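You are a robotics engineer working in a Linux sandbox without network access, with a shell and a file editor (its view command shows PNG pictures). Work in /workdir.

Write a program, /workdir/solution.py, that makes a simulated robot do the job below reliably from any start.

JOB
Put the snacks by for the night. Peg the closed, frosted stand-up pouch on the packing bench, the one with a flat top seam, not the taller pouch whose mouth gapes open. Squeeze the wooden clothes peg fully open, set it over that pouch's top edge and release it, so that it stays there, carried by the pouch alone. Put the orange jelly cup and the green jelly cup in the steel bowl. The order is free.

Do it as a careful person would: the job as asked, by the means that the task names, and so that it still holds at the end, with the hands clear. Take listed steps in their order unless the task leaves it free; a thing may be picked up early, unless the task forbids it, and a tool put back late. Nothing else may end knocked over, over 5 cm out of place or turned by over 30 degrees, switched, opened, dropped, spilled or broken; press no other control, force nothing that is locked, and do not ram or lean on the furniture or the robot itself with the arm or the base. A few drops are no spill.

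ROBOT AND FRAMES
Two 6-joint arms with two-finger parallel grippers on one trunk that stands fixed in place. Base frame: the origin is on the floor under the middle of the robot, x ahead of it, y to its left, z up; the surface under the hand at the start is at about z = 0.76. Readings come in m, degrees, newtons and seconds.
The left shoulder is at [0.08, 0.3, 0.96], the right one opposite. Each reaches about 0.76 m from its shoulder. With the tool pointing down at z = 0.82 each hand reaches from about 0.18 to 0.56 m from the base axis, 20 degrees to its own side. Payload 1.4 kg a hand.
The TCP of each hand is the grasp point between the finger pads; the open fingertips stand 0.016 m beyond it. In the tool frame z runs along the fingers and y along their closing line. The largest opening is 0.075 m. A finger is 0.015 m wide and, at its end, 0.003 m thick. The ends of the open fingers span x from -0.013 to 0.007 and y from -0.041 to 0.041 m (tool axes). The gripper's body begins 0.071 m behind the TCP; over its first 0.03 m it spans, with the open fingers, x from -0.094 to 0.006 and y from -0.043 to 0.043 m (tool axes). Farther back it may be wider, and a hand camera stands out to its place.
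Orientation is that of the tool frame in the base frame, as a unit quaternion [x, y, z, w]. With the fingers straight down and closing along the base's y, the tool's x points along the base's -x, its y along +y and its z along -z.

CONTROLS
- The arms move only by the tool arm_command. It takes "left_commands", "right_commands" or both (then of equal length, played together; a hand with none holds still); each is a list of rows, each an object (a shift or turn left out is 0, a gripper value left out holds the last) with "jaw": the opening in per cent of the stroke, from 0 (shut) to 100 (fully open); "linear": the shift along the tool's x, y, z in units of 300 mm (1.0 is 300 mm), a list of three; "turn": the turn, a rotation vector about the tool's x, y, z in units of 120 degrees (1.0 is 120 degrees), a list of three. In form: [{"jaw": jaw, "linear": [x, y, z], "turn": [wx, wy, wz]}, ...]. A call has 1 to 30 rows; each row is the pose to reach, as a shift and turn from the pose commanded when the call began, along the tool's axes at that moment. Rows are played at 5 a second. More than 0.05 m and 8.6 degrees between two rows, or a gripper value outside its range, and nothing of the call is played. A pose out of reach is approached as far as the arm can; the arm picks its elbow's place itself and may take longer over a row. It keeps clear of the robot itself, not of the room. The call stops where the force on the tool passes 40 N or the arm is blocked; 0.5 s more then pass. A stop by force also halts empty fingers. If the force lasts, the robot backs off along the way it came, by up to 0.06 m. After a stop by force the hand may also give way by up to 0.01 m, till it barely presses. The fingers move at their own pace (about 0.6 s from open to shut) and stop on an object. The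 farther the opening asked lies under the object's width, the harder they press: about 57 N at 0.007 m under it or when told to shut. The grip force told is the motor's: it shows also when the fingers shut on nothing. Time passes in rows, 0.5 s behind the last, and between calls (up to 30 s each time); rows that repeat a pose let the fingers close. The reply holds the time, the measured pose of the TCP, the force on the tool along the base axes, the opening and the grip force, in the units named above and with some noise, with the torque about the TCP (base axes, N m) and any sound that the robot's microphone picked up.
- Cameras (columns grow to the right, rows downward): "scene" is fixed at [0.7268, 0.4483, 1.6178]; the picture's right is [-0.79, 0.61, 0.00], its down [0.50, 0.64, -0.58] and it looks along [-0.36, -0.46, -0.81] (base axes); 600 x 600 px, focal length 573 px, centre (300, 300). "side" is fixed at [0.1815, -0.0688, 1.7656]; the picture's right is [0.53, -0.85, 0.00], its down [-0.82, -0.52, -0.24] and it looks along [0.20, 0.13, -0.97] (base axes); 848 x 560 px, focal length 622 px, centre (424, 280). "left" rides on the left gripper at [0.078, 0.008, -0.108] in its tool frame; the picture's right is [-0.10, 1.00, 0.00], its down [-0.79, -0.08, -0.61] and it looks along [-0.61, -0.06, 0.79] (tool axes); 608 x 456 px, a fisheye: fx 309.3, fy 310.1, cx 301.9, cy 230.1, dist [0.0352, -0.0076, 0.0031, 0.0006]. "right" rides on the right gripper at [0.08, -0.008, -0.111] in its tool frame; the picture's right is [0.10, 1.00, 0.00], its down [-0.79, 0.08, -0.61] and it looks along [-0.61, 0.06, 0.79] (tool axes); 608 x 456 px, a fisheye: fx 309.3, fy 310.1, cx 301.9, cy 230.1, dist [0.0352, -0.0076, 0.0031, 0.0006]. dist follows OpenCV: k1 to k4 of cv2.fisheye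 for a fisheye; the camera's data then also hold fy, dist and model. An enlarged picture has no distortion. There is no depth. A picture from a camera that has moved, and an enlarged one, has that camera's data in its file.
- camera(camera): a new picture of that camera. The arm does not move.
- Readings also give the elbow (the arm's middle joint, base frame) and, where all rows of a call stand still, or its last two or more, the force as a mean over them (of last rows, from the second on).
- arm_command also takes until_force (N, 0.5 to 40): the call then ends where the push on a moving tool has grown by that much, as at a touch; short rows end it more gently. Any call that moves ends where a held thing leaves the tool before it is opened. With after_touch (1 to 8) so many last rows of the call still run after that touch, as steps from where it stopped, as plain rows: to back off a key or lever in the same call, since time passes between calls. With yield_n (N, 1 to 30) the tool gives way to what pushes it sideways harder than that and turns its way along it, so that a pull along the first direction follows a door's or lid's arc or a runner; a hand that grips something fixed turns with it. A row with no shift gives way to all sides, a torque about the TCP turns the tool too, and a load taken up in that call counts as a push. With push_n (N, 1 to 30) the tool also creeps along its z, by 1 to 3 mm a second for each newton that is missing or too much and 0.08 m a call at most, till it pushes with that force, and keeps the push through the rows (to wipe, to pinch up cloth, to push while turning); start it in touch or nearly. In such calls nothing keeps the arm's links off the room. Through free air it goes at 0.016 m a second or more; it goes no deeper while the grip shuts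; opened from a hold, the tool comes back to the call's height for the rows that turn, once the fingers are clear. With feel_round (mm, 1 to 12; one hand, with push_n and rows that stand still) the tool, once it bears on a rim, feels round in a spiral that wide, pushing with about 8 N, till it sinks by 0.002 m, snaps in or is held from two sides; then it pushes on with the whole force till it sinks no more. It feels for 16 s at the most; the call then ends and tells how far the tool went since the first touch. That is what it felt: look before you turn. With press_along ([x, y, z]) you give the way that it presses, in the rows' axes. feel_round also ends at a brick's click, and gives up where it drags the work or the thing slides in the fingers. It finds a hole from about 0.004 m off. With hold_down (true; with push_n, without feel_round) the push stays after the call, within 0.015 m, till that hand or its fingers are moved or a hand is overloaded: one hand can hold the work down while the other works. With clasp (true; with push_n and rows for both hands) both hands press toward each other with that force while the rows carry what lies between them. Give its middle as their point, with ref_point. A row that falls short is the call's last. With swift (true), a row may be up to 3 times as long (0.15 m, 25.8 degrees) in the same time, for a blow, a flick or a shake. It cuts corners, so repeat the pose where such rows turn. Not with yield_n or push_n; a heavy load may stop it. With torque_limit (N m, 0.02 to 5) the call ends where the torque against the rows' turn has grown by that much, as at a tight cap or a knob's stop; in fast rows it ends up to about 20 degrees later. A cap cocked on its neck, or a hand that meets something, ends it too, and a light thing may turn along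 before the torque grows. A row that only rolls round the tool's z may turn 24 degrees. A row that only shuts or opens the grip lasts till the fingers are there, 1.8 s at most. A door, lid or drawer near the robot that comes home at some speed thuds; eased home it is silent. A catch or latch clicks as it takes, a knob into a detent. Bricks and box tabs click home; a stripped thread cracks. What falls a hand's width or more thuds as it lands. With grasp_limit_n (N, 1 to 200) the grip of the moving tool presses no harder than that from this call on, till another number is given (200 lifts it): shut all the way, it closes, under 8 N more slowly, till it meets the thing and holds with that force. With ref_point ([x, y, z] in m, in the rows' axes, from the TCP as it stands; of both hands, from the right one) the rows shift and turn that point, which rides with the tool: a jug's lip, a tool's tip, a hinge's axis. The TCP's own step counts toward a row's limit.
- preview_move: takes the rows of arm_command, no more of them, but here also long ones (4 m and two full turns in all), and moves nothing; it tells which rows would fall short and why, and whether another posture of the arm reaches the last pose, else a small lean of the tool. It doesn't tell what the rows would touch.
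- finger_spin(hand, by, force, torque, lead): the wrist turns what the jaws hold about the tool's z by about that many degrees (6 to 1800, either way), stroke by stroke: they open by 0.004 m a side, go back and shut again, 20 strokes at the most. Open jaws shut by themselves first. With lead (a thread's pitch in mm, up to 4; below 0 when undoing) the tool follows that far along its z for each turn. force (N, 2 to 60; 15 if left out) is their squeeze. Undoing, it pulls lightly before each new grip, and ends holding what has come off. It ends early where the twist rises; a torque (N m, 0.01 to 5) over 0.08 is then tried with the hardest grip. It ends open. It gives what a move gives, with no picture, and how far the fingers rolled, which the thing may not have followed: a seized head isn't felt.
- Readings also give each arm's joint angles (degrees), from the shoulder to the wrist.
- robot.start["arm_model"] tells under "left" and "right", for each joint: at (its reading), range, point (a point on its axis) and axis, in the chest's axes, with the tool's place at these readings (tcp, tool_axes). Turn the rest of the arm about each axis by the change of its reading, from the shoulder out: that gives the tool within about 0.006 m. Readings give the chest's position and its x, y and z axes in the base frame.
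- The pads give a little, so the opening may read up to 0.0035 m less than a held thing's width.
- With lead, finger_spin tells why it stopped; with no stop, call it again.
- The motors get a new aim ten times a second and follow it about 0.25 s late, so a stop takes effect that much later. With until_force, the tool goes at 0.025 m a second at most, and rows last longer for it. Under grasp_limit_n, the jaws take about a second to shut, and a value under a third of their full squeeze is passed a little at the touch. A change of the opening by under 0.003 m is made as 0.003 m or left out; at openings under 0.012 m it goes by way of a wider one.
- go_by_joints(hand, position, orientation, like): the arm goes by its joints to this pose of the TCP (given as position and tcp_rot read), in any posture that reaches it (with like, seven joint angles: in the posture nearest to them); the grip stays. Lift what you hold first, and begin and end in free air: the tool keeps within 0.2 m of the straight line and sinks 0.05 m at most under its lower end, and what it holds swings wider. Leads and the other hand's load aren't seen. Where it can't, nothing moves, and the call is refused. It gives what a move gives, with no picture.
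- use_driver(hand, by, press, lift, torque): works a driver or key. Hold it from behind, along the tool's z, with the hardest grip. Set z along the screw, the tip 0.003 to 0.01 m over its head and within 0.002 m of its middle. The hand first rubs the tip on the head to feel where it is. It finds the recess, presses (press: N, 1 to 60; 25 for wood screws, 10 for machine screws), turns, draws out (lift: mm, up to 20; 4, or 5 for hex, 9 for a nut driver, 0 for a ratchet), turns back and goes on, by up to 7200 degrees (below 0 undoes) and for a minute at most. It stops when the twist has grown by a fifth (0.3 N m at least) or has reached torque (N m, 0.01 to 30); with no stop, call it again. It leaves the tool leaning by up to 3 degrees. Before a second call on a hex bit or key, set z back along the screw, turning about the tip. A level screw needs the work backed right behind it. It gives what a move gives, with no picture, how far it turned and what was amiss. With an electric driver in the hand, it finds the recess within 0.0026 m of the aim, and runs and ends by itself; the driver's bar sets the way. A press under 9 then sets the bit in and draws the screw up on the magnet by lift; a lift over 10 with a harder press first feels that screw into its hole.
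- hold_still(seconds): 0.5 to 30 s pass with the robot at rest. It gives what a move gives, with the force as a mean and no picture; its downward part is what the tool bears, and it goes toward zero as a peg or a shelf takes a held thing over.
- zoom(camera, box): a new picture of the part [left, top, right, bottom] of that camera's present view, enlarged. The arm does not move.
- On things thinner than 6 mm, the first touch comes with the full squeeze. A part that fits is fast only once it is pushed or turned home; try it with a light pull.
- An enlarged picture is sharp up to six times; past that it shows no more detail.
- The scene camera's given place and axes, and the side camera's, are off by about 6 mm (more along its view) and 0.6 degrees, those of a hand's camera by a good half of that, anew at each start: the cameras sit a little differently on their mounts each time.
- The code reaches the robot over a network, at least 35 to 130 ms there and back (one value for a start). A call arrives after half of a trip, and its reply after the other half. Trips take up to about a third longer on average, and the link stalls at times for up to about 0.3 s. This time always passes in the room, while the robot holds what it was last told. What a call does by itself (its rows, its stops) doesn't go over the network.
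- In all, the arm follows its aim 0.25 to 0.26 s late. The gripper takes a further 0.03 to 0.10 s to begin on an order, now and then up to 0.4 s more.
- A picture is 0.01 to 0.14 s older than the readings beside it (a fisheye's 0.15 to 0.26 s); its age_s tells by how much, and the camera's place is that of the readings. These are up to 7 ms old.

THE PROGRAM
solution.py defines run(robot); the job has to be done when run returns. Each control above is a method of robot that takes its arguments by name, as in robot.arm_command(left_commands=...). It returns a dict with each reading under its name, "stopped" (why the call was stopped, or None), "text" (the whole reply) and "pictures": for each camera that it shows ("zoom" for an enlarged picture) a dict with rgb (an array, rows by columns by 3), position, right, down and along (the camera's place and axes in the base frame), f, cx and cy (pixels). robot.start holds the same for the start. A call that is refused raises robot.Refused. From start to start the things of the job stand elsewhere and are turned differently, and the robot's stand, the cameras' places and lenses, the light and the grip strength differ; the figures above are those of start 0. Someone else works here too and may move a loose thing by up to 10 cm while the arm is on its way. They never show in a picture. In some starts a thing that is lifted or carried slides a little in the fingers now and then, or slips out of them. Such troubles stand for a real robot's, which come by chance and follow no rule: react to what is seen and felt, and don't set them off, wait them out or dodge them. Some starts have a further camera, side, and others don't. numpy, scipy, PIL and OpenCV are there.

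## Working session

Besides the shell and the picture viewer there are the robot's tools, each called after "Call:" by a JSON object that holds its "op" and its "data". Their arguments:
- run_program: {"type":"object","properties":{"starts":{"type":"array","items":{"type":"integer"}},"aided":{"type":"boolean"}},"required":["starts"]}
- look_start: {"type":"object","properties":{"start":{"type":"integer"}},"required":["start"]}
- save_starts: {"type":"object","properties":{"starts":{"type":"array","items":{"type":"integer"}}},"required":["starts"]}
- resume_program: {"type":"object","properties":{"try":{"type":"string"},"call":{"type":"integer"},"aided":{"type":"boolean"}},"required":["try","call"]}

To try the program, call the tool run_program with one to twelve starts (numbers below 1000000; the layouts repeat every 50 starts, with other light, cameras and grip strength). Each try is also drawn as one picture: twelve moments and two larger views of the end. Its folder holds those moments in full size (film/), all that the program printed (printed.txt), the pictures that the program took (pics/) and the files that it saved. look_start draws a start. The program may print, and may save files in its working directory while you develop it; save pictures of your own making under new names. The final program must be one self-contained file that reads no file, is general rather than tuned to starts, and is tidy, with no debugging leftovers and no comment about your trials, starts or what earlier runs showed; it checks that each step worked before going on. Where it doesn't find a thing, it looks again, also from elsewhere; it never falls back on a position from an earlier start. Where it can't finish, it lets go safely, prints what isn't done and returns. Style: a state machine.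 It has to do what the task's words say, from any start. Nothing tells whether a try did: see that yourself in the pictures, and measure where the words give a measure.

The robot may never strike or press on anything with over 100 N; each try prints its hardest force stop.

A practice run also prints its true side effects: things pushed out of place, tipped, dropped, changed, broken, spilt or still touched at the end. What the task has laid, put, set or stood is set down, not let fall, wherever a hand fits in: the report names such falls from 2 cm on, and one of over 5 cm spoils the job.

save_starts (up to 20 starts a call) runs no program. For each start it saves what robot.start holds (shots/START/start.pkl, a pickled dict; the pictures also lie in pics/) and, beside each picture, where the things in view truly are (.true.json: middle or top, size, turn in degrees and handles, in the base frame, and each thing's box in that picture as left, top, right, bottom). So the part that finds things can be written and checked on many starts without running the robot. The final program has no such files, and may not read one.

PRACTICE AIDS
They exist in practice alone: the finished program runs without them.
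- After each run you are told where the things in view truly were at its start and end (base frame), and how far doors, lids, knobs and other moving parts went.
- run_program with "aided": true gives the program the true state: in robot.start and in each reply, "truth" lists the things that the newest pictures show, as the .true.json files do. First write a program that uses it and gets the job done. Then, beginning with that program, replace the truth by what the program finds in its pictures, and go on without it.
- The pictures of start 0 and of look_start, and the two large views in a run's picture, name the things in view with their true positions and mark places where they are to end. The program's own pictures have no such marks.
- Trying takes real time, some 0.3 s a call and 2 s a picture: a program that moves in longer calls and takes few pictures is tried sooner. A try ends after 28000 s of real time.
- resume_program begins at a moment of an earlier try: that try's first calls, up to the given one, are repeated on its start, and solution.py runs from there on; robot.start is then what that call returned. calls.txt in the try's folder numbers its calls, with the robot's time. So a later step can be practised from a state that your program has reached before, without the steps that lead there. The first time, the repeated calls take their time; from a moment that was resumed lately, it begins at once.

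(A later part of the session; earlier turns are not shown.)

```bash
        move = (at(place) - at(self.places[name])) * [1, 1, 0]
        if norm(move) < self.drift:
            self.drift = 0.03
            for known in self.places:
                self.places[known] = pose(move) @ self.places[known]
            self.plan.map_frame = pose(move) @ self.plan.map_frame
            for camera in self.link.fixed:
                self.link.offsets[camera] += move
        self.note(name, place)

    def track(self, arm, name):
        """The pose of a cup or the peg, seen from close by."""
        known = self.places[name]
        foot, rest = footprint(name, known)
        view = self.link.look(arm.name, at(known), 0.06)
        doubt = (0.008, 0.008, 0.008, 3, 3, 4)
        if name == 'peg':
            roughs, fit = rough_pegs(view, at(foot), 0.07), lambda guess: fit_peg(view, guess, doubt)
        else:
            roughs, fit = rough_cups(view, name, at(foot), 0.05), lambda guess: fit_cup(view, name, guess, doubt)
        guesses = [known, *(pose(at(level(rough, BENCH)), foot[:3, :3]) @ rest for rough in roughs[:1])]
        place, quality = max(map(fit, guesses), key=operator.itemgetter(1))
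        if quality < 0.5 or apart(place, known) > 0.03:
            raise Setback(f'the {name} is not where it was')
        self.anchor(name, place)
        return place

    def see_load(self, arm):
        """Measures anew how the squeezed peg sits between the fingers."""
        self.feel_load(arm)
        if arm.width > WIDTH_OPEN:
            raise BadGrip('the peg is not fully open')
        grip = arm.held.grip
        peg = arm.tool @ pose(at(grip) * [1, 0, 1], tail_grip(np.degrees(np.arctan2(grip[X, X], grip[Z, X])))[:3, :3])
        view = self.link.look(arm.name, at(peg), 0.055)
        peg, quality = fit_peg(view, peg, (0.004, 0.003, 0.0006, 0.5, 0.8, 5), PEG_OPEN)
        if quality < 0.5:
            raise BadGrip('the peg does not sit well in the hand')
        arm.held = Held('peg', inverse(arm.tool) @ peg, squeezed=True)

    def see_mouth(self, arm, reach=0.0):
        """The pose of the held peg's mouth in the pouch's frame; with a reach, the pouch is sought anew."""
        peg = arm.tool @ arm.held.grip
        view = self.link.look(arm.name, (at(peg) + at(self.pouch)) / 2, 0.065 + reach)
        if reach:
            pouch, quality = fit_pouch(view, match_pouch(view, self.pouch, reach, range(-8, 9, 2)), (0.005, 0.005, 0.008, 3, 3, 3))
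        else:
            pouch, quality = fit_pouch(view, match_pouch(view, self.pouch, 0.008, [0]), (0.005, 0.005, 0.003, 0.2, 0.5, 1))
        if quality < 0.35:
            raise Setback('the pouch is not where it was')
        seen = fit_peg(view, peg, (0.002, 0.001, 0.001, 0.5, 1, 2), PEG_OPEN)[0]
        if not reach and abs(at(seen @ MOUTH) - at(peg @ MOUTH))[Z] > 0.002:
            raise Setback('the peg has slid in the fingers')
        self.pouch = pouch
        self.anchor('pouch', pouch)
        return inverse(pouch) @ peg @ MOUTH

    # ---------------------------------------------------------- moving and holding

    def travel(self, arm, goal):
        joints = goal if goal.ndim == 1 else arm.solve(goal)[0]
        stopped = arm.follow(self.plan.route(arm, joints), 1.0 if arm.held is None else 0.7)
        if stopped:
            raise Setback(f'the {arm.name} arm stopped: {stopped}')

    def go_home(self, arm):
        if norm(arm.joints - HOME) > 4:
            self.travel(arm, HOME)

    def back_off(self, arm, *moves):
        """Makes the first of these moves (back along the fingers, up) that is within reach."""
        for back, up in moves:
            goal = shift(z=up) @ arm.tool @ shift(z=-back)
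            if arm.solve(goal)[1] > 1:
                arm.line(goal, 0.3)
                return

    def lower(self, aside, floor):
        """Steers the peg's mouth down to a height over the top edge, aside from the seam's middle.

        Returns the height reached, and whether a jaw has landed on the edge before that.
        """
        arm, rising, pushed, mark = self.arm, True, 0.0, np.inf
        for _ in range(36):
            across, height = at(self.see_mouth(arm))[1:] - (SEAM_MIDDLE + aside, SEAM_TOP)
            above = height - self.edge
            rising = rising and above < 0.002
            if height < mark - 0.0007:
                pushed, mark = 0.0, height
            if rising:
                rise, across, mark = 0.004, 0.0, np.inf
            elif abs(height - floor) < 0.0007 or pushed > 0.0025:
                return height, pushed > 0.0025
            elif height < floor:
                rise, mark = 0.001, np.inf
            elif 0.0008 < above < 0.004 and abs(across) > 0.0007:
                rise = 0.0
            else:
                rise = -np.clip(0.4 * above, 0.001, 0.004)
                pushed -= max(rise, -0.0012)
            steering = above > 0.0008 and abs(across) > 0.0004
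            stopped = arm.creep(arm.held.grip @ MOUTH, rise, self.pouch[:3, Y], -across * steering)
            if stopped:
                raise Setback(f'the {arm.name} arm stopped: {stopped}')
        raise Setback('the peg does not come to rest over the seam')

    def loads(self):
        return [arm.held.name for arm in self.arms.values() if arm.held is not None]

    def bears(self, arm):
        least, most = GRIP_WIDTH[arm.held.name]
        return least < arm.width < most

    def feel_load(self, arm):
        if not self.bears(arm):
            raise Setback(f'the {arm.held.name} is not in the {arm.name} hand')

    def release(self, arm, width):
        arm.grip(width)
        arm.held = None

    def set_down(self, arm):
        name = arm.held.name
        found = self.plan.onto_bench(arm, lambda place: self.direct_grasp(place)[1])
        tool = need(found, f'no place to set the {name} down')
        self.travel(arm, shift(z=0.05) @ tool)
        arm.place(shift(z=0.015) @ tool)
        arm.line(shift(z=-0.003) @ tool, 0.2)
        self.note(name, arm.tool @ arm.held.grip)
        self.release(arm, OPENING[name])
        self.back_off(arm, (0.02, 0.03), (0, 0.04))


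def run(robot):
    Job(robot).run()
EOF
python3 - <<'EOF'
from ed import *
sub(A, "PEG_HALF, PEG_OPEN = np.array([0.036, 0.005, 0.006]), 12.0", "PEG_HALF, PEG_OPEN, PEG_ON_SEAM = np.array([0.036, 0.005, 0.006]), 12.0, 7.5")
sub(B, "def fit_bowl(", '''def fit_any_cup(view, colour, foot, doubt):
    """Fits the cup standing on its flange or, if that fits badly, in the other ways it can rest."""
    upright, lying, inverted = RESTS[colour]
    place, quality = fit_cup(view, colour, foot @ upright, doubt)
    if quality > 0.8:
        return place, quality
    guesses = [foot @ inverted, *(foot @ turn(Z, np.arange(0, 360, 45)) @ lying)]
    tipped = max((fit_cup(view, colour, guess, np.r_[doubt[:3], 10, 3, 10]) for guess in guesses), key=second)
    return tipped if tipped[1] > quality + 0.15 else (place, quality)


def fit_bowl(''')
sub(B, "def match_peg(", '''def orient_peg(view, peg):
    """The same pose with the peg's mouth and hinge the right way round."""
    ways = [peg @ turn(Z, yaw) @ turn(X, roll) for roll in (0, 90) for yaw in (0, 180)]
    return max(ways, key=lambda way: fork_evidence(view, way))


def match_peg(''')
sub(A, "norm, inverse, first = np.linalg.norm, np.linalg.inv, operator.itemgetter(0)", "norm, inverse = np.linalg.norm, np.linalg.inv\nfirst, second = operator.itemgetter(0), operator.itemgetter(1)")
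sub(E, "key=operator.itemgetter(1))", "key=second)")
# a grasp that is not fit for passing on is relayed
sub(E, "return self.relay if arm is self.taker else self.hand_over", "return self.hand_over if arm is not self.taker and leans_off(arm.held.grip) else self.relay")
sub(D, '''def box_distance(''', '''def leans_off(grip):
    """Whether a hand that holds the peg by its mouth half leaves room for another at its tails."""
    return grip[..., Z, X] < np.where(grip[..., X, X] < 0, 0.16, -0.26)


def box_distance(''')
sub(D, " + 9 * passing * np.where(yaw, tilt < 20, tilt > 5)", " + 9 * passing * np.where(yaw, tilt < 20, tilt > 5)")
sub(G, "'choose', 'take', 'relay', 'put_in_bowl', 'hand_over', 'hover', 'lower_peg', 'release_peg', 'check', 'recover', 'finish'", "'choose', 'inspect', 'take', 'relay', 'put_in_bowl', 'hand_over', 'hover', 'feel_edge', 'straddle', 'let_go', 'check_peg', 'recover', 'search'")
sub(G, "for _n in ('grasp', 'into_bowl', 'onto_bench', 'onto_pouch', 'vantage')", "_wrap(Job, 'lower', lambda s, a, o: f'{np.array(a) * 1000} -> {o[0] * 1000:.1f} {o[1]}')\n_wrap(Job, 'choose_taker', lambda s, a, o: f'{s.taker.name} {s.slant}')\nfor _n in ('into_bowl', 'onto_bench', 'vantage')")
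sub(G, "print(f'  fork {o:.3f} side {carry(inverse(p), [at(v.frame)])[0] * 1000}')", "print(f'  fork {o:.3f}')")
sub(G, "if l and not l.startswith(('[', '  ['))and not l.startswith('  fork'))[-900:])", "if l and not l.startswith(('[', '  [', '  fork', '   SOUND')))[-500:])")
sub(G, "job.todo = open('/workdir/todo.txt').read().split()", "job.todo = open('/workdir/todo.txt').read().split()")
sub(G, "        im = np.ascontiguousarray(", "        if cam not in ('left', 'right') and q > 0.8: return place, q\n        im = np.ascontiguousarray(")
EOF
cat > t17.py <<'EOF'
from t12 import *
class R: Refused = KeyError
for s in range(20):
    L, P = setup(s); t0 = time.time()
    J = Job.__new__(Job); J.plan, J.places, J.arms = P, P.places, L.arms
    o = f'{s:2}'
    for c in CUPS:
        J.task = c; a, t = J.choose_grasp(); g = inverse(t) @ P.places[c]; a.held = Held(c, g); del P.places[c]
        m, w = P.into_bowl(a, g); o += f' {c[0]}:{a.name[0]} {m:.1f}'
        if a is not J.bowl_arm() and m < -2.5:
            m, t = P.onto_bench(a, lambda p: J.direct_grasp(p)[1]); P.places[c] = settle(c, t @ g); a.held = None
            a, t = J.choose_grasp(); g = inverse(t) @ P.places[c]; a.held = Held(c, g); del P.places[c]
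            m, w = P.into_bowl(a, g); o += f' relay>{a.name[0]} {m:.1f}'
        a.held = None
        if w is not None:
            cp = w[0] @ g; o += f'(h{(at(cp @ shift(z=.008))[Z] - .771) * 1000:.0f} t{np.degrees(np.arccos(cp[2, 2])):.0f})'; P.places[c] = settle(c, cp)
    J.task = 'peg'; J.choose_taker(); o += f' | {J.taker.name[0]}{J.slant}'; p0 = P.places['peg']
    for roll in (0, 90):
        P.places['peg'] = settle('peg', p0 @ turn(X, roll))
        for k in range(3):
            a, t = J.choose_grasp(); g = inverse(t) @ P.places['peg']; a.held = Held('peg', g); del P.places['peg']
            if a is not J.taker and leans_off(g):
                try: p = P.meeting(a, J.taker, tail_grip(J.slant))[1]; o += f' meet z{at(p)[2]:.2f}'
                except Setback: o += ' NO MEET'
                a.held = None; break
            m, t = P.onto_bench(a, lambda p: J.direct_grasp(p)[1]); P.places['peg'] = settle('peg', t @ g); a.held = None; o += f' relay({a.name[0]})'
        o += ' |'
    print(o, round(time.time() - t0, 1))
EOF
python3 t17.py
```

```text
 0 g:r -2.3(h11 t22) o:l -3.8 relay>r -2.2(h9 t13) | l30 meet z0.87 | meet z0.97 | 5.2
 1 g:r -2.2(h11 t16) o:r -2.1(h10 t18) | l40 meet z0.89 | NO MEET | 3.3
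 2 g:r -3.2(h12 t26) o:r -3.4(h12 t21) | l30 meet z0.84 | meet z0.94 | 3.8
 3 g:r -3.2(h12 t25) o:r -3.2(h14 t27) | l40 meet z1.01 | meet z0.94 | 3.3
 4 g:r -3.2(h12 t23) o:r -3.2(h12 t25) | r40 meet z0.91 | NO MEET | 4.3
 5 g:r -3.2(h12 t26) o:r -3.7(h19 t32) | l40 relay(r) meet z0.84 | relay(r) NO MEET | 6.6
 6 g:r -1.9(h7 t6) o:r -2.1(h8 t10) | l40 relay(r) meet z0.84 | relay(r) meet z0.98 | 4.7
 7 g:r -1.8(h10 t7) o:r -2.0(h8 t9) | r40 meet z1.02 | NO MEET | 2.2
 8 g:r -2.3(h11 t22) o:r -2.6(h11 t21) | l40 meet z0.98 | NO MEET | 2.8
 9 g:r -1.9(h8 t9) o:r -1.7(h11 t17) | l30 meet z0.86 | NO MEET | 2.4
10 g:r -2.2(h11 t16) o:r -2.1(h10 t18) | l35 relay(r) meet z1.01 | relay(r) meet z0.96 | 5.0
11 g:r -3.2(h12 t26) o:l -8.4 relay>r -3.7(h19 t32) | l30 relay(r) meet z0.87 | relay(r) meet z0.96 | 8.4
12 g:r -1.7(h10 t18) o:r -2.0(h11 t17) | l40 relay(r) meet z0.98 | relay(r) NO MEET | 4.5
13 g:r -7.2(h97 t33) o:l -11.5 relay>r -7.3(h96 t33) | l30 meet z0.89 | NO MEET | 6.5
14 g:r -3.8(h15 t40) o:r -3.6(h10 t14) | l50 meet z0.94 | NO MEET | 4.5
15 g:r -2.3(h11 t19) o:r -2.1(h9 t13) | l55 meet z0.85 | NO MEET | 3.1
16 g:r -2.3(h11 t19) o:l -8.0 relay>r -2.2(h10 t19) | l45 relay(r) meet z0.84 | relay(r) NO MEET | 7.5
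17 g:r -2.3(h11 t19) o:r -2.1(h10 t12) | r50 relay(r) meet z0.86 | relay(r) NO MEET | 4.9
18 g:r -4.5(h15 t40) o:r -5.9(h32 t32) | r45 relay(l) meet z0.92 | relay(l) NO MEET | 8.6
19 g:r -3.6(h14 t27) o:r -3.8(h15 t40) | l40 meet z0.92 | NO MEET | 5.2
```

```bash
cd /workdir && ls && wc -l src/*.py && cat todo.txt; cat build.sh; cat src/a_geometry.py
```

```text
__pycache__
build.sh
dev.py
e1.py
e10.py
e11.py
e12.py
e13.py
e14.py
e15.py
e2.py
e3.py
e4.py
e5.py
e6.py
e7.py
e8.py
e9.py
ed.py
exp.sh
exp_head.py
kin.py
lab.py
mont.py
pics
rings.pkl
runs
shots
show.py
solution.py
src
src_old1
start0
strip.py
t1.py
t10.py
t11.py
t12.py
t13.py
t14.py
t15.py
t16.py
t17.py
t18.py
t19.py
t2.py
t3.py
t4.py
t5.py
t6.py
t7.py
t8.py
t9.py
todo.txt
truth.py
v
  142 src/a_geometry.py
  384 src/b_vision.py
  214 src/c_arm.py
  236 src/d_plan.py
  528 src/e_job.py
   93 src/z_debug.py
 1597 total
peg
#!/bin/sh
cd /workdir
if [ "$1" = final ]; then cat src/[a-y]_*.py > solution.py; else cat src/*.py > solution.py; fi
python3 -c "import ast;ast.parse(open('solution.py').read())" && wc -l solution.py
"""Puts both jelly cups in the steel bowl and pegs the closed wafer-roll pouch.

Poses are 4 x 4 matrices in the base frame. Lengths are in metres, angles in degrees.
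"""
import collections
import itertools
import operator

import cv2
import numpy as np
from scipy.ndimage import binary_fill_holes, map_coordinates
from scipy.optimize import least_squares
from scipy.spatial.transform import Rotation

# ------------------------------------------------------------------ geometry

X, Y, Z = 0, 1, 2
UP = np.array([0.0, 0.0, 1.0])
norm, inverse = np.linalg.norm, np.linalg.inv
first, second = operator.itemgetter(0), operator.itemgetter(1)


def pose(position, rotation=np.eye(3)):
    position = np.asarray(position, float)
    result = np.zeros(np.broadcast_shapes(position.shape[:-1], rotation.shape[:-2]) + (4, 4))
    result[..., :3, :3], result[..., :3, 3], result[..., 3, 3] = rotation, position, 1
    return result


def shift(x=0.0, y=0.0, z=0.0):
    return pose(np.stack(np.broadcast_arrays(x, y, z), -1))


def turn(axis, degrees):
    angle = np.radians(degrees)
    result = pose(np.zeros(np.shape(angle) + (3,)))
    i, j = (axis + 1) % 3, (axis + 2) % 3
    result[..., i, i] = result[..., j, j] = np.cos(angle)
    result[..., j, i], result[..., i, j] = np.sin(angle), -np.sin(angle)
    return result


def twist(step):
    """The pose for a shift (first three numbers) and a rotation vector (last three)."""
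    return pose(step[:3], Rotation.from_rotvec(step[3:], degrees=True).as_matrix())


def untwist(frame):
    return np.r_[frame[:3, 3], Rotation.from_matrix(frame[:3, :3]).as_rotvec(degrees=True)]


def at(frame):
    return frame[..., :3, 3]


def carry(frame, points):
    """Points given in a frame, expressed in that frame's parent."""
    return np.asarray(points) @ np.swapaxes(frame[..., :3, :3], -1, -2) + at(frame)[..., None, :]


def heading(frame):
    return np.degrees(np.arctan2(frame[1, X], frame[0, X]))


def level(frame, height):
    """The frame stood upright at a height, with its place and heading kept."""
    return shift(frame[X, 3], frame[Y, 3], height) @ turn(Z, heading(frame))


def apart(a, b):
    """The level distance between two poses."""
    return norm(at(a)[..., :2] - at(b)[..., :2], axis=-1)


def grid(*values):
    """All combinations of the values, one array for each argument."""
    return np.array(list(itertools.product(*values)), float).T


def circle(radius, height=0.0, count=36):
    return carry(turn(Z, np.arange(count) * 360 / count), [[radius, 0, height]])[:, 0]


# ------------------------------------------------------------------ the things of the job

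BENCH = 0.76

# Jelly cup: stands on its flange. Origin in the middle of the flange.
CUP = [circle(0.0195, 0.0005),
       np.r_[circle(0.0145, 0.001), circle(0.012, 0.016), circle(0.007, 0.0225)]]

# Bowl: part of a sphere with a flat bottom. Origin in the middle of the rim.
BOWL_RIM, BOWL_SPHERE, BOWL_HEIGHT, BOWL_DEPTH = 0.1, 0.094, 0.09, 0.087

# Peg: origin at the hinge, x toward the mouth, y along the hinge.
PEG_HALF, PEG_OPEN, PEG_ON_SEAM = np.array([0.036, 0.005, 0.006]), 12.0, 7.5

# Closed pouch: origin amid the upper ends of its wafer rolls, x along the seam.
ROLLS_HEIGHT, SEAM_TOP, POUCH_HALF = 0.1045, 0.0545, np.array([0.065, 0.024, 0.08])
ROLL_ENDS = 0.001 * np.array([
    [-29.7, -12.5, -1.3], [-14.0, -11.7, -0.8], [0.3, -11.7, 0.0], [13.5, -10.7, -1.3],
    [32.0, -11.0, 1.3], [-38.0, 0.7, 0.1], [-21.2, -0.3, -0.3], [-8.6, 1.3, 0.7],
    [7.2, 0.4, 1.0], [23.2, -0.8, -1.3], [36.8, -1.2, -0.2], [-31.1, 11.5, -0.8],
    [-14.5, 11.3, 1.1], [0.1, 11.8, 0.2], [14.5, 10.5, 0.8], [29.4, 12.3, 0.7]])

# Heat sealer, only an obstacle: half size of its base, and its raised lever seen from there.
SEALER_HALF = np.array([0.16, 0.04, 0.04])
SEALER_LEVER = shift(-0.017, 0, 0.102) @ turn(Y, 20)


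CUPS = ('green', 'orange')
MOUTH = shift(PEG_HALF[X])

# The ways in which each thing can rest, seen from a level frame on the bench under it.
RESTS = {
    'peg': [shift(z=PEG_HALF[Z]), shift(z=PEG_HALF[Y]) @ turn(X, 90)],
    'bowl': [shift(z=BOWL_HEIGHT)],
    'pouch': [shift(z=ROLLS_HEIGHT)],
    **dict.fromkeys(CUPS, [shift(), shift(-0.004, 0, 0.0177) @ turn(Y, 115), shift(z=0.0225) @ turn(Y, 180)]),
}


def footprint(name, place):
    """The level frame on the bench under a thing, and the way it rests there."""
    rest = max(RESTS[name], key=lambda rest: rest[Z, :3] @ place[Z, :3])
    return level(place @ inverse(rest), BENCH), rest


def settle(name, place):
    """The nearest pose in which a thing rests on the bench."""
    foot, rest = footprint(name, place)
    return foot @ rest


def peg_slats(opening=0.0):
    """The peg's two slats as convex pieces."""
    profile = [(0.036, 0), (0.036, 0.006), (-0.036, 0.006), (-0.036, 0.004), (0, 0)]
    slat = np.array([(x, y, z) for x, z in profile for y in (-0.005, 0.005)])
    slat = carry(turn(Y, -opening / 2), slat)
    return [slat, slat * [1, 1, -1]]
```

```bash
cd /workdir && cat src/b_vision.py
```

```text
# ------------------------------------------------------------------ seeing

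COLOURS = {  # ranges of hue, saturation and value
    'green': ((118, 170), (0.42, 1), (0.12, 1)),
    'orange': ((12, 36), (0.42, 1), (0.12, 1)),
    'wood': ((30, 55), (0.21, 0.8), (0.12, 1)),
    'rolls': ((62, 116), (0.25, 1), (0.15, 1)),
    'teal': ((165, 195), (0.25, 0.7), (0.2, 1)),
    'bench': ((196, 216), (0.33, 1), (0.2, 1)),
    'grey': ((0, 360), (0, 0.3), (0, 1)),
}
BENCH_BLUE = np.array([0.59, 1.0, 1.26])


class Lens:
    """A camera's place and projection."""

    def __init__(self, picture):
        self.data = picture
        self.size = np.array(picture['rgb'].shape[1::-1])
        self.frame = pose(picture['position'], np.stack([picture[k] for k in ('right', 'down', 'along')], 1))

    def project(self, points):
        local = (np.asarray(points) - at(self.frame)) @ self.frame[:3, :3]
        radius = norm(local[..., :2], axis=-1, keepdims=True) + 1e-12
        angle = np.minimum(np.arctan2(radius, local[..., 2:]), 1.5)
        if self.data.get('model') == 'fisheye':
            spread = angle * np.polyval([*self.data['dist'][::-1], 1], angle ** 2)
        else:
            spread = np.tan(angle)
        focal = [self.data['f'], self.data.get('fy', self.data['f'])]
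        centre = [self.data['cx'] - 0.5, self.data['cy'] - 0.5]
        return local[..., :2] / radius * spread * focal + centre

    def scale(self, point):
        """Pixels per metre at a point."""
        return self.data['f'] / norm(point - at(self.frame))

    def shows(self, points):
        pixels = self.project(points)
        return ((pixels > 1) & (pixels < self.size - 2)).all(-1)


class View(Lens):
    """A picture with its camera."""

    def __init__(self, picture, gain=1.0):
        super().__init__(picture)
        self.rgb = cv2.GaussianBlur(np.float32(picture['rgb'] * gain / 255), (0, 0), 0.7).clip(0, 1)
        self.hsv = cv2.cvtColor(self.rgb, cv2.COLOR_RGB2HSV)

    def read(self, image, points):
        """The image's values where the points appear, zero outside the picture."""
        pixels = np.moveaxis(self.project(points), -1, 0)[::-1]
        return map_coordinates(image, pixels, np.float32, order=1)

    def flatten(self, image, frame, half, step):
        """The image laid onto a square in the frame's xy plane."""
        ticks = np.arange(-round(half / step), round(half / step) + 1) * step
        x, y = np.meshgrid(ticks, ticks)
        return self.read(image, carry(frame, np.stack([x, y, 0 * x], -1)))

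    def colour(self, name):
        low, high = np.array(COLOURS[name], float).T
        return cv2.inRange(self.hsv, low, high) // 255


def white_balance(picture):
    """Gains that bring the bench's blue close to its usual hue."""
    view = View(picture)
    blue = view.rgb[cv2.inRange(view.hsv, (185, 0.3, 0.35), (225, 0.8, 1)) > 0]
    if len(blue) < 1000:
        return np.ones(3)
    blue = np.median(blue, 0)
    return (BENCH_BLUE * blue[1] / blue) ** 0.85


def disc(radius):
    return cv2.getStructuringElement(cv2.MORPH_ELLIPSE, (2 * int(round(radius)) + 1,) * 2)


def grow(mask, pixels):
    return cv2.dilate(mask.astype(np.uint8), disc(pixels))


def blobs(view, colour, height, around, half, step=0.001):
    """Patches of a colour on a level plane, as (pose, length, width, area)."""
    plane = shift(around[0], around[1], height)
    flat = (view.flatten(view.colour(colour), plane, half, step) > 0.5).astype(np.uint8)
    flat = cv2.morphologyEx(flat, cv2.MORPH_CLOSE, np.ones((3, 3)))
    for contour in cv2.findContours(flat, cv2.RETR_EXTERNAL, cv2.CHAIN_APPROX_SIMPLE)[0]:
        (column, row), sides, angle = cv2.minAreaRect(contour)
        place = plane @ shift(column * step - half, row * step - half)
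        yield (place @ turn(Z, angle + 90 * (sides[1] > sides[0])), max(sides) * step,
               min(sides) * step, cv2.contourArea(contour) * step ** 2)


def stencil(flat, points, step):
    """For each spot of a flattened image, the image's mean over the points laid around that spot."""
    cells = np.round(np.asarray(points)[:, :2] / step).astype(int)
    border, size = abs(cells).max(), len(flat)
    padded = np.pad(flat, border)
    return sum(padded[row:row + size, column:column + size] for column, row in cells + border) / len(cells)


def peaks(votes, least, spacing, step):
    """Up to three highest spots of a flattened image, as (shift from its middle, row, column)."""
    votes, middle = np.float32(votes), len(votes) // 2
    for _ in range(3):
        row, column = np.unravel_index(votes.argmax(), votes.shape)
        if votes[row, column] > least:
            yield shift((column - middle) * step, (row - middle) * step), row, column
        cv2.circle(votes, (int(column), int(row)), round(spacing / step), 0, -1)


def outline(view, pieces, frame, spacing):
    """Points, in the body's frame, on the outline of a body made of convex pieces."""
    flats = [view.project(carry(frame, piece)).astype(np.float32) for piece in pieces]
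    hulls = [cv2.convexHull(flat, returnPoints=False)[:, 0] for flat in flats]
    result = []
    for k, (piece, hull) in enumerate(zip(pieces, hulls)):
        points = np.concatenate([np.linspace(a, b, int(norm(b - a) / spacing) + 1, endpoint=False)
                                 for a, b in zip(piece[hull], piece[np.roll(hull, 1)])])
        others = [flats[j][hulls[j]] for j in range(len(pieces)) if j != k]
        result += [point for point, pixel in zip(points, view.project(carry(frame, points)))
                   if all(cv2.pointPolygonTest(other, tuple(pixel), True) < -1 for other in others)]
    return np.array(result)


def soften(errors):
    """Residuals whose squares grow only slowly for outliers."""
    return np.sign(errors) * np.sqrt(np.log1p(errors ** 2))


def refine(residuals, start):
    """Least squares on parameters that are counted in their own standard deviations."""
    def total(x):
        return np.r_[residuals(x), x]

    def slope(x):
        return np.stack([(total(x + d) - total(x - d)) / 0.02 for d in 0.01 * np.eye(len(x))], 1)

    return least_squares(total, start, slope, method='lm', max_nfev=25).x


def fit_outline(view, mask, hidden, pieces, guess, doubt, grain=0.0004):
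    """Moves a body until its outline lies on the mask's edge.

    doubt: how far the guess may be off, as a twist in the body's frame.
    Returns the pose and the share of the outline that agrees with the picture.
    """
    mask = mask.astype(np.uint8)
    edge = (cv2.distanceTransform(1 - mask, cv2.DIST_L2, 0) - cv2.distanceTransform(mask, cv2.DIST_L2, 0)
            + mask - 0.5) / view.scale(at(guess))
    grain = max(grain, 0.8 / view.scale(at(guess)))
    step, doubt = np.zeros(6), np.array(doubt, float)
    for tolerance in (8 * grain, 3 * grain, grain, grain):
        frame = guess @ twist(step * doubt)
        every = outline(view, pieces, frame, 3 * grain)
        placed = carry(frame, every)
        points = every[view.shows(placed) & (view.read(hidden, placed) < 0.5)]
        if len(points) < 12:
            return guess, 0.0

        def errors(step):
            return view.read(edge, carry(guess @ twist(step * doubt), points))

        step = refine(lambda step: 12 / np.sqrt(len(points)) * soften(errors(step) / tolerance), step)
    agreeing = np.sum(abs(errors(step)) < 2 * grain)
    return guess @ twist(step * doubt), agreeing / max(len(points), 0.5 * len(every))


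def rough_cups(view, colour, around, half):
    """Patches that may be the cup: vivid, or amid bare bench. The likeliest first."""
    middle, rated = grid(*[np.linspace(-0.012, 0.012, 7)] * 2, [0.012]).T, []
    for place, length, width, area in blobs(view, colour, BENCH + 0.008, around, half):
        if 0.018 < length < 0.06 and width > 0.013 and area > 0.0002 and area > 0.55 * length * width:
            cup = pose([*at(place)[:2], BENCH])
            vivid = np.percentile(view.read(view.hsv[..., 1], carry(cup, middle)), 85)
            rated.append((2 * vivid + view.read(view.colour('bench'), carry(cup, circle(0.035))).mean(), cup))
    return [cup for rating, cup in sorted(rated, key=first, reverse=True) if rating > 1.25]


def rough_pegs(view, around, half, step=0.002):
    """Wooden bars of the peg's length, the likeliest first."""
    plane = shift(around[0], around[1], BENCH + PEG_HALF[Z])
    wood = view.flatten(view.colour('wood') * (view.rgb[..., 1] - view.rgb[..., 2]), plane, half, step)
    wood = np.minimum(wood, 0.18) / 0.18
    bare = stencil(view.flatten(view.colour('bench'), plane, half, step), circle(0.045, count=16), step)
    thirds = [grid(middle + np.array([-0.008, 0, 0.008]), (-0.002, 0.002), [0]).T for middle in (-0.023, 0, 0.023)]
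    flanks = [grid(np.linspace(-0.03, 0.03, 5), [side], [0]).T for side in (-0.018, 0.018)]
    flanks += [grid(end * np.array([0.042, 0.048, 0.054]), [0], [0]).T for end in (-1, 1)]
    turns = turn(Z, np.arange(0, 180, 7.5))
    votes = np.array([np.min([stencil(wood, carry(turned, part), step) for part in thirds], 0)
                      - 0.5 * np.sum([stencil(wood, carry(turned, part), step) for part in flanks], 0)
                      for turned in turns])
    return [plane @ spot @ turns[votes[:, row, column].argmax()]
            for spot, row, column in peaks(votes.max(0) * (0.4 + bare), 0.15, 0.04, step)]


def rough_pouches(view, around, half):
    return [pose([*at(place)[:2], BENCH + ROLLS_HEIGHT]) for place, length, width, area
            in blobs(view, 'rolls', BENCH + 0.065, around, half, 0.002) if area > 0.0012 and length < 0.25]


def rough_bowls(view, around, half, step=0.004):
    """The circle on the rim's level that is grey inside and coloured outside."""
    plane, grey = shift(around[0], around[1], BENCH + BOWL_HEIGHT), view.colour('grey')
    inside, outside = (view.flatten(image, plane, half + BOWL_RIM, step) for image in (grey, 1 - grey))
    votes = np.mean([stencil(inside, [0.92 * point], step) * stencil(outside, [1.08 * point], step)
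                     for point in circle(BOWL_RIM)], 0)
    return [plane @ spot for spot, row, column in peaks(votes, 0.35, 0.1, step)][:1]


def cup_in_bowl(view, colour, bowl, step=0.002):
    """Where a patch of the cup's colour lies on the steel of the bowl's bottom, or None."""
    plane = bowl @ shift(z=0.01 - BOWL_DEPTH)
    jelly, steel = (view.flatten(view.colour(name), plane, 0.1, step) for name in (colour, 'grey'))
    votes = stencil(jelly, np.r_[circle(0.004, count=4), circle(0.008, count=8)], step)
    votes *= stencil(steel, circle(0.028, count=16), step)
    return next((plane @ spot @ shift(z=-0.01) for spot, row, column in peaks(votes, 0.25, 0.02, step)
                 if norm(at(spot)) < 0.065), None)


def find_sealer(views):
    """The middle of the sealer's teal base, or None."""
    base = SEALER_HALF * grid(np.linspace(-1, 1, 12), (-1, 0, 1), (-1, 0, 1)).T
    lever = carry(SEALER_LEVER, grid(np.linspace(-0.05, 0.15, 10), (-0.015, 0, 0.015), (-0.01, 0.01)).T)
    x, y = grid(np.arange(0.5, 1.0, 0.01), np.arange(-0.7, 0.0, 0.01))
    places = shift(x, y, BENCH + SEALER_HALF[Z])
    points = carry(places, np.r_[base, lever])
    votes = sum(view.read(view.colour('teal') - view.colour('bench').astype(np.float32), points).mean(1)
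                for view in views)
    return places[votes.argmax()] if votes.max() > 0.1 else None


def fit_cup(view, colour, guess, doubt):
    scale = view.scale(at(guess))
    near = np.zeros(view.rgb.shape[:2], np.uint8)
    cv2.circle(near, np.int32(view.project(at(guess) + 0.008 * UP)), int(0.03 * scale), 1, -1)
    body = cv2.morphologyEx(view.colour(colour) & near, cv2.MORPH_CLOSE, disc(0.002 * scale))
    body = binary_fill_holes(body)
    near = grow(body, 0.004 * scale)
    mask = binary_fill_holes(body | near & (view.rgb[..., 0] > 0.62 * view.rgb[..., 2]))
    return fit_outline(view, mask, 0 * near, CUP, guess, doubt, 0.0005)


def fit_any_cup(view, colour, foot, doubt):
    """Fits the cup standing on its flange or, if that fits badly, in the other ways it can rest."""
    upright, lying, inverted = RESTS[colour]
    place, quality = fit_cup(view, colour, foot @ upright, doubt)
    if quality > 0.8:
        return place, quality
    guesses = [foot @ inverted, *(foot @ turn(Z, np.arange(0, 360, 45)) @ lying)]
    tipped = max((fit_cup(view, colour, guess, np.r_[doubt[:3], 10, 3, 10]) for guess in guesses), key=second)
    return tipped if tipped[1] > quality + 0.15 else (place, quality)


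def fit_bowl(view, guess, doubt):
    grey = cv2.morphologyEx(view.colour('grey'), cv2.MORPH_CLOSE, disc(0.004 * view.scale(at(guess))))
    return fit_outline(view, grey, 0 * grey, [circle(BOWL_RIM, count=72)], guess, doubt, 0.0015)


def wood_masks(view, scale):
    """Where the peg is, and where something dark may hide it."""
    wood = cv2.morphologyEx(view.colour('wood'), cv2.MORPH_OPEN, disc(0.0003 * scale))
    wood = binary_fill_holes(grow(wood, 2) & (view.rgb[..., 0] > 0.95 * view.rgb[..., 2]))
    return wood, cv2.erode(np.uint8(~wood & (view.hsv[..., 2] < 0.4)), disc(0.0007 * scale))


def fit_peg(view, guess, doubt, opening=0.0):
    wood, hidden = wood_masks(view, view.scale(at(guess)))
    return fit_outline(view, wood, hidden, peg_slats(opening), guess, doubt, 0.0003)


def fork_evidence(view, peg):
    """Above zero if the gap between the peg's tails shows at its -x end, below if at its +x end."""
    facing = np.sign(carry(inverse(peg), [at(view.frame)])[0, Y]) * PEG_HALF[Y]

    def shade(along, across):
        points = grid(along, [facing], across).T
        return np.log(view.read(view.rgb[..., 0], carry(peg, points)) + 0.05)

    oddness = []
    for end in (-1, 1):
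        wood = np.median(shade(end * np.linspace(0.006, 0.014, 9), (-0.004, -0.003, 0.003, 0.004)))
        gap = shade(end * np.linspace(0.02, 0.034, 15), (-0.002, -0.0015, -0.001, 0.001, 0.0015, 0.002))
        oddness.append(np.mean(abs(gap - wood)))
    return oddness[0] - oddness[1]


def orient_peg(view, peg):
    """The same pose with the peg's mouth and hinge the right way round."""
    ways = [peg @ turn(Z, yaw) @ turn(X, roll) for roll in (0, 90) for yaw in (0, 180)]
    return max(ways, key=lambda way: fork_evidence(view, way))


def match_peg(view, guess, reach, opening=0.0):
    """Slides the peg across the line of sight to where it covers the most wood."""
    scale = view.scale(at(guess))
    wood, hidden = wood_masks(view, scale)
    score = np.where(wood, 1, np.where(hidden, 0, -1)).astype(np.float32)
    best = -np.inf, guess
    ticks = np.arange(-reach, reach + 1e-6, 0.0015)
    moves = grid(ticks, ticks, [0]).T @ view.frame[:3, :3].T
    for angle in (-8, -4, 0, 4, 8):
        turned = guess @ turn(Y, angle)
        inside = np.concatenate([(slat[:, None] + slat[None]).reshape(-1, 3) / 2 for slat in peg_slats(opening)])
        inside = 0.8 * inside + 0.2 * inside * [1, 0, 1]
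        outside = grid(np.linspace(-0.04, 0.04, 11), [0], (-0.012, 0.012)).T
        outside = np.r_[outside, grid((-0.042, 0.042), [0], np.linspace(-0.005, 0.005, 5)).T]
        votes = sum(sign * view.read(score, carry(turned, points) + moves[:, None]).mean(1)
                    for sign, points in ((1, inside), (-0.6, outside)))
        if votes.max() > best[0]:
            best = votes.max(), pose(moves[votes.argmax()]) @ turned
    return best[1]


def find_fingertips(view, tool, width):
    """Where the corners of both fingertips appear, near where they should be; or None."""
    blue, green, red = view.rgb[..., 2], view.rgb[..., 1], view.rgb[..., 0]
    brightness = view.hsv[..., 2] + 3 * np.maximum(np.maximum(red, green) - blue - 0.04, 0)
    half, step, tips = 0.016, 0.0001, []
    for side in (-1, 1):
        plane = tool @ shift(0.006, side * (width / 2 + 0.0016), 0.016) @ turn(Y, -31)
        flat = view.flatten(brightness, plane, half, step)
        dark = np.uint8(flat < np.mean(np.percentile(flat, (2, 60))))
        labels = cv2.connectedComponents(cv2.morphologyEx(dark, cv2.MORPH_OPEN, disc(3)))[1]
        base = labels[:, 0][labels[:, 0] > 0]
        if not len(base):
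            return None
        rows, columns = np.nonzero(labels == np.bincount(base).argmax())
        seen = np.array([columns.max(), rows[columns > columns.max() - 8].mean()]) * step - half
        tips.append((at(plane), at(plane @ shift(*seen))))
    return np.swapaxes(tips, 0, 1)


def ring_likeness(view, frame, half, step):
    """How much each spot of a square in the frame's xy plane looks like the end of a wafer roll."""
    flat = view.flatten(view.rgb[..., 1] - 0.6 * view.rgb[..., 2], frame, half, step)
    ticks = np.arange(-round(0.006 / step), round(0.006 / step) + 1) * step
    radius = np.hypot(*np.meshgrid(ticks, ticks))
    hole, wall = radius < 0.0031, (radius > 0.0039) & (radius < 0.006)

    def mean(image, where):
        return cv2.filter2D(image, -1, np.float32(where / where.sum()))

    variance = np.maximum(mean(flat ** 2, hole | wall) - mean(flat, hole | wall) ** 2, 0)
    return (mean(flat, wall) - mean(flat, hole)) / (2.2 * np.sqrt(variance + 1.5e-4))


def match_pouch(view, guess, reach, headings, step=0.0005):
    """Slides and turns the pattern of roll ends around a guess to where it fits best."""
    border = round(0.045 / step)
    likeness = cv2.dilate(ring_likeness(view, guess, reach + 0.045, step), disc(0.0012 / step))
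    turns = turn(Z, np.array(headings))
    votes = np.array([stencil(likeness, carry(turned, ROLL_ENDS), step)[border:-border, border:-border]
                      for turned in turns])
    spot, row, column = next(peaks(votes.max(0), -np.inf, reach, step))
    return guess @ spot @ turns[votes[:, row, column].argmax()]


def fit_pouch(view, guess, doubt, step=0.0002):
    """Refines the pouch's pose on its roll ends; returns it and the share of them that agree."""
    x, doubt = np.zeros(6), np.array(doubt, float)
    for reach in (0.003, 0.002, 0.0015):
        frame, count, ends, spots = guess @ twist(x * doubt), round(reach / step), [], []
        for end in ROLL_ENDS:
            likeness = ring_likeness(view, frame @ pose(end), reach + 0.006, step)[30:-30, 30:-30]
            row, column = np.unravel_index(likeness.argmax(), likeness.shape)
            if likeness.max() > 0.5:
                ends.append(end)
                spots.append(end + [(column - count) * step, (row - count) * step, 0])
        if len(ends) < 5:
            return guess, 0.0
        pixels = view.project(carry(frame, spots))

        def errors(x):
            return (view.project(carry(guess @ twist(x * doubt), ends)) - pixels) / view.scale(at(guess))

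        x = refine(lambda x: 4 * soften(errors(x).ravel() / (0.25 * reach)), x)
    return guess @ twist(x * doubt), np.sum(norm(errors(x), axis=1) < 0.0007) / len(ROLL_ENDS)
```

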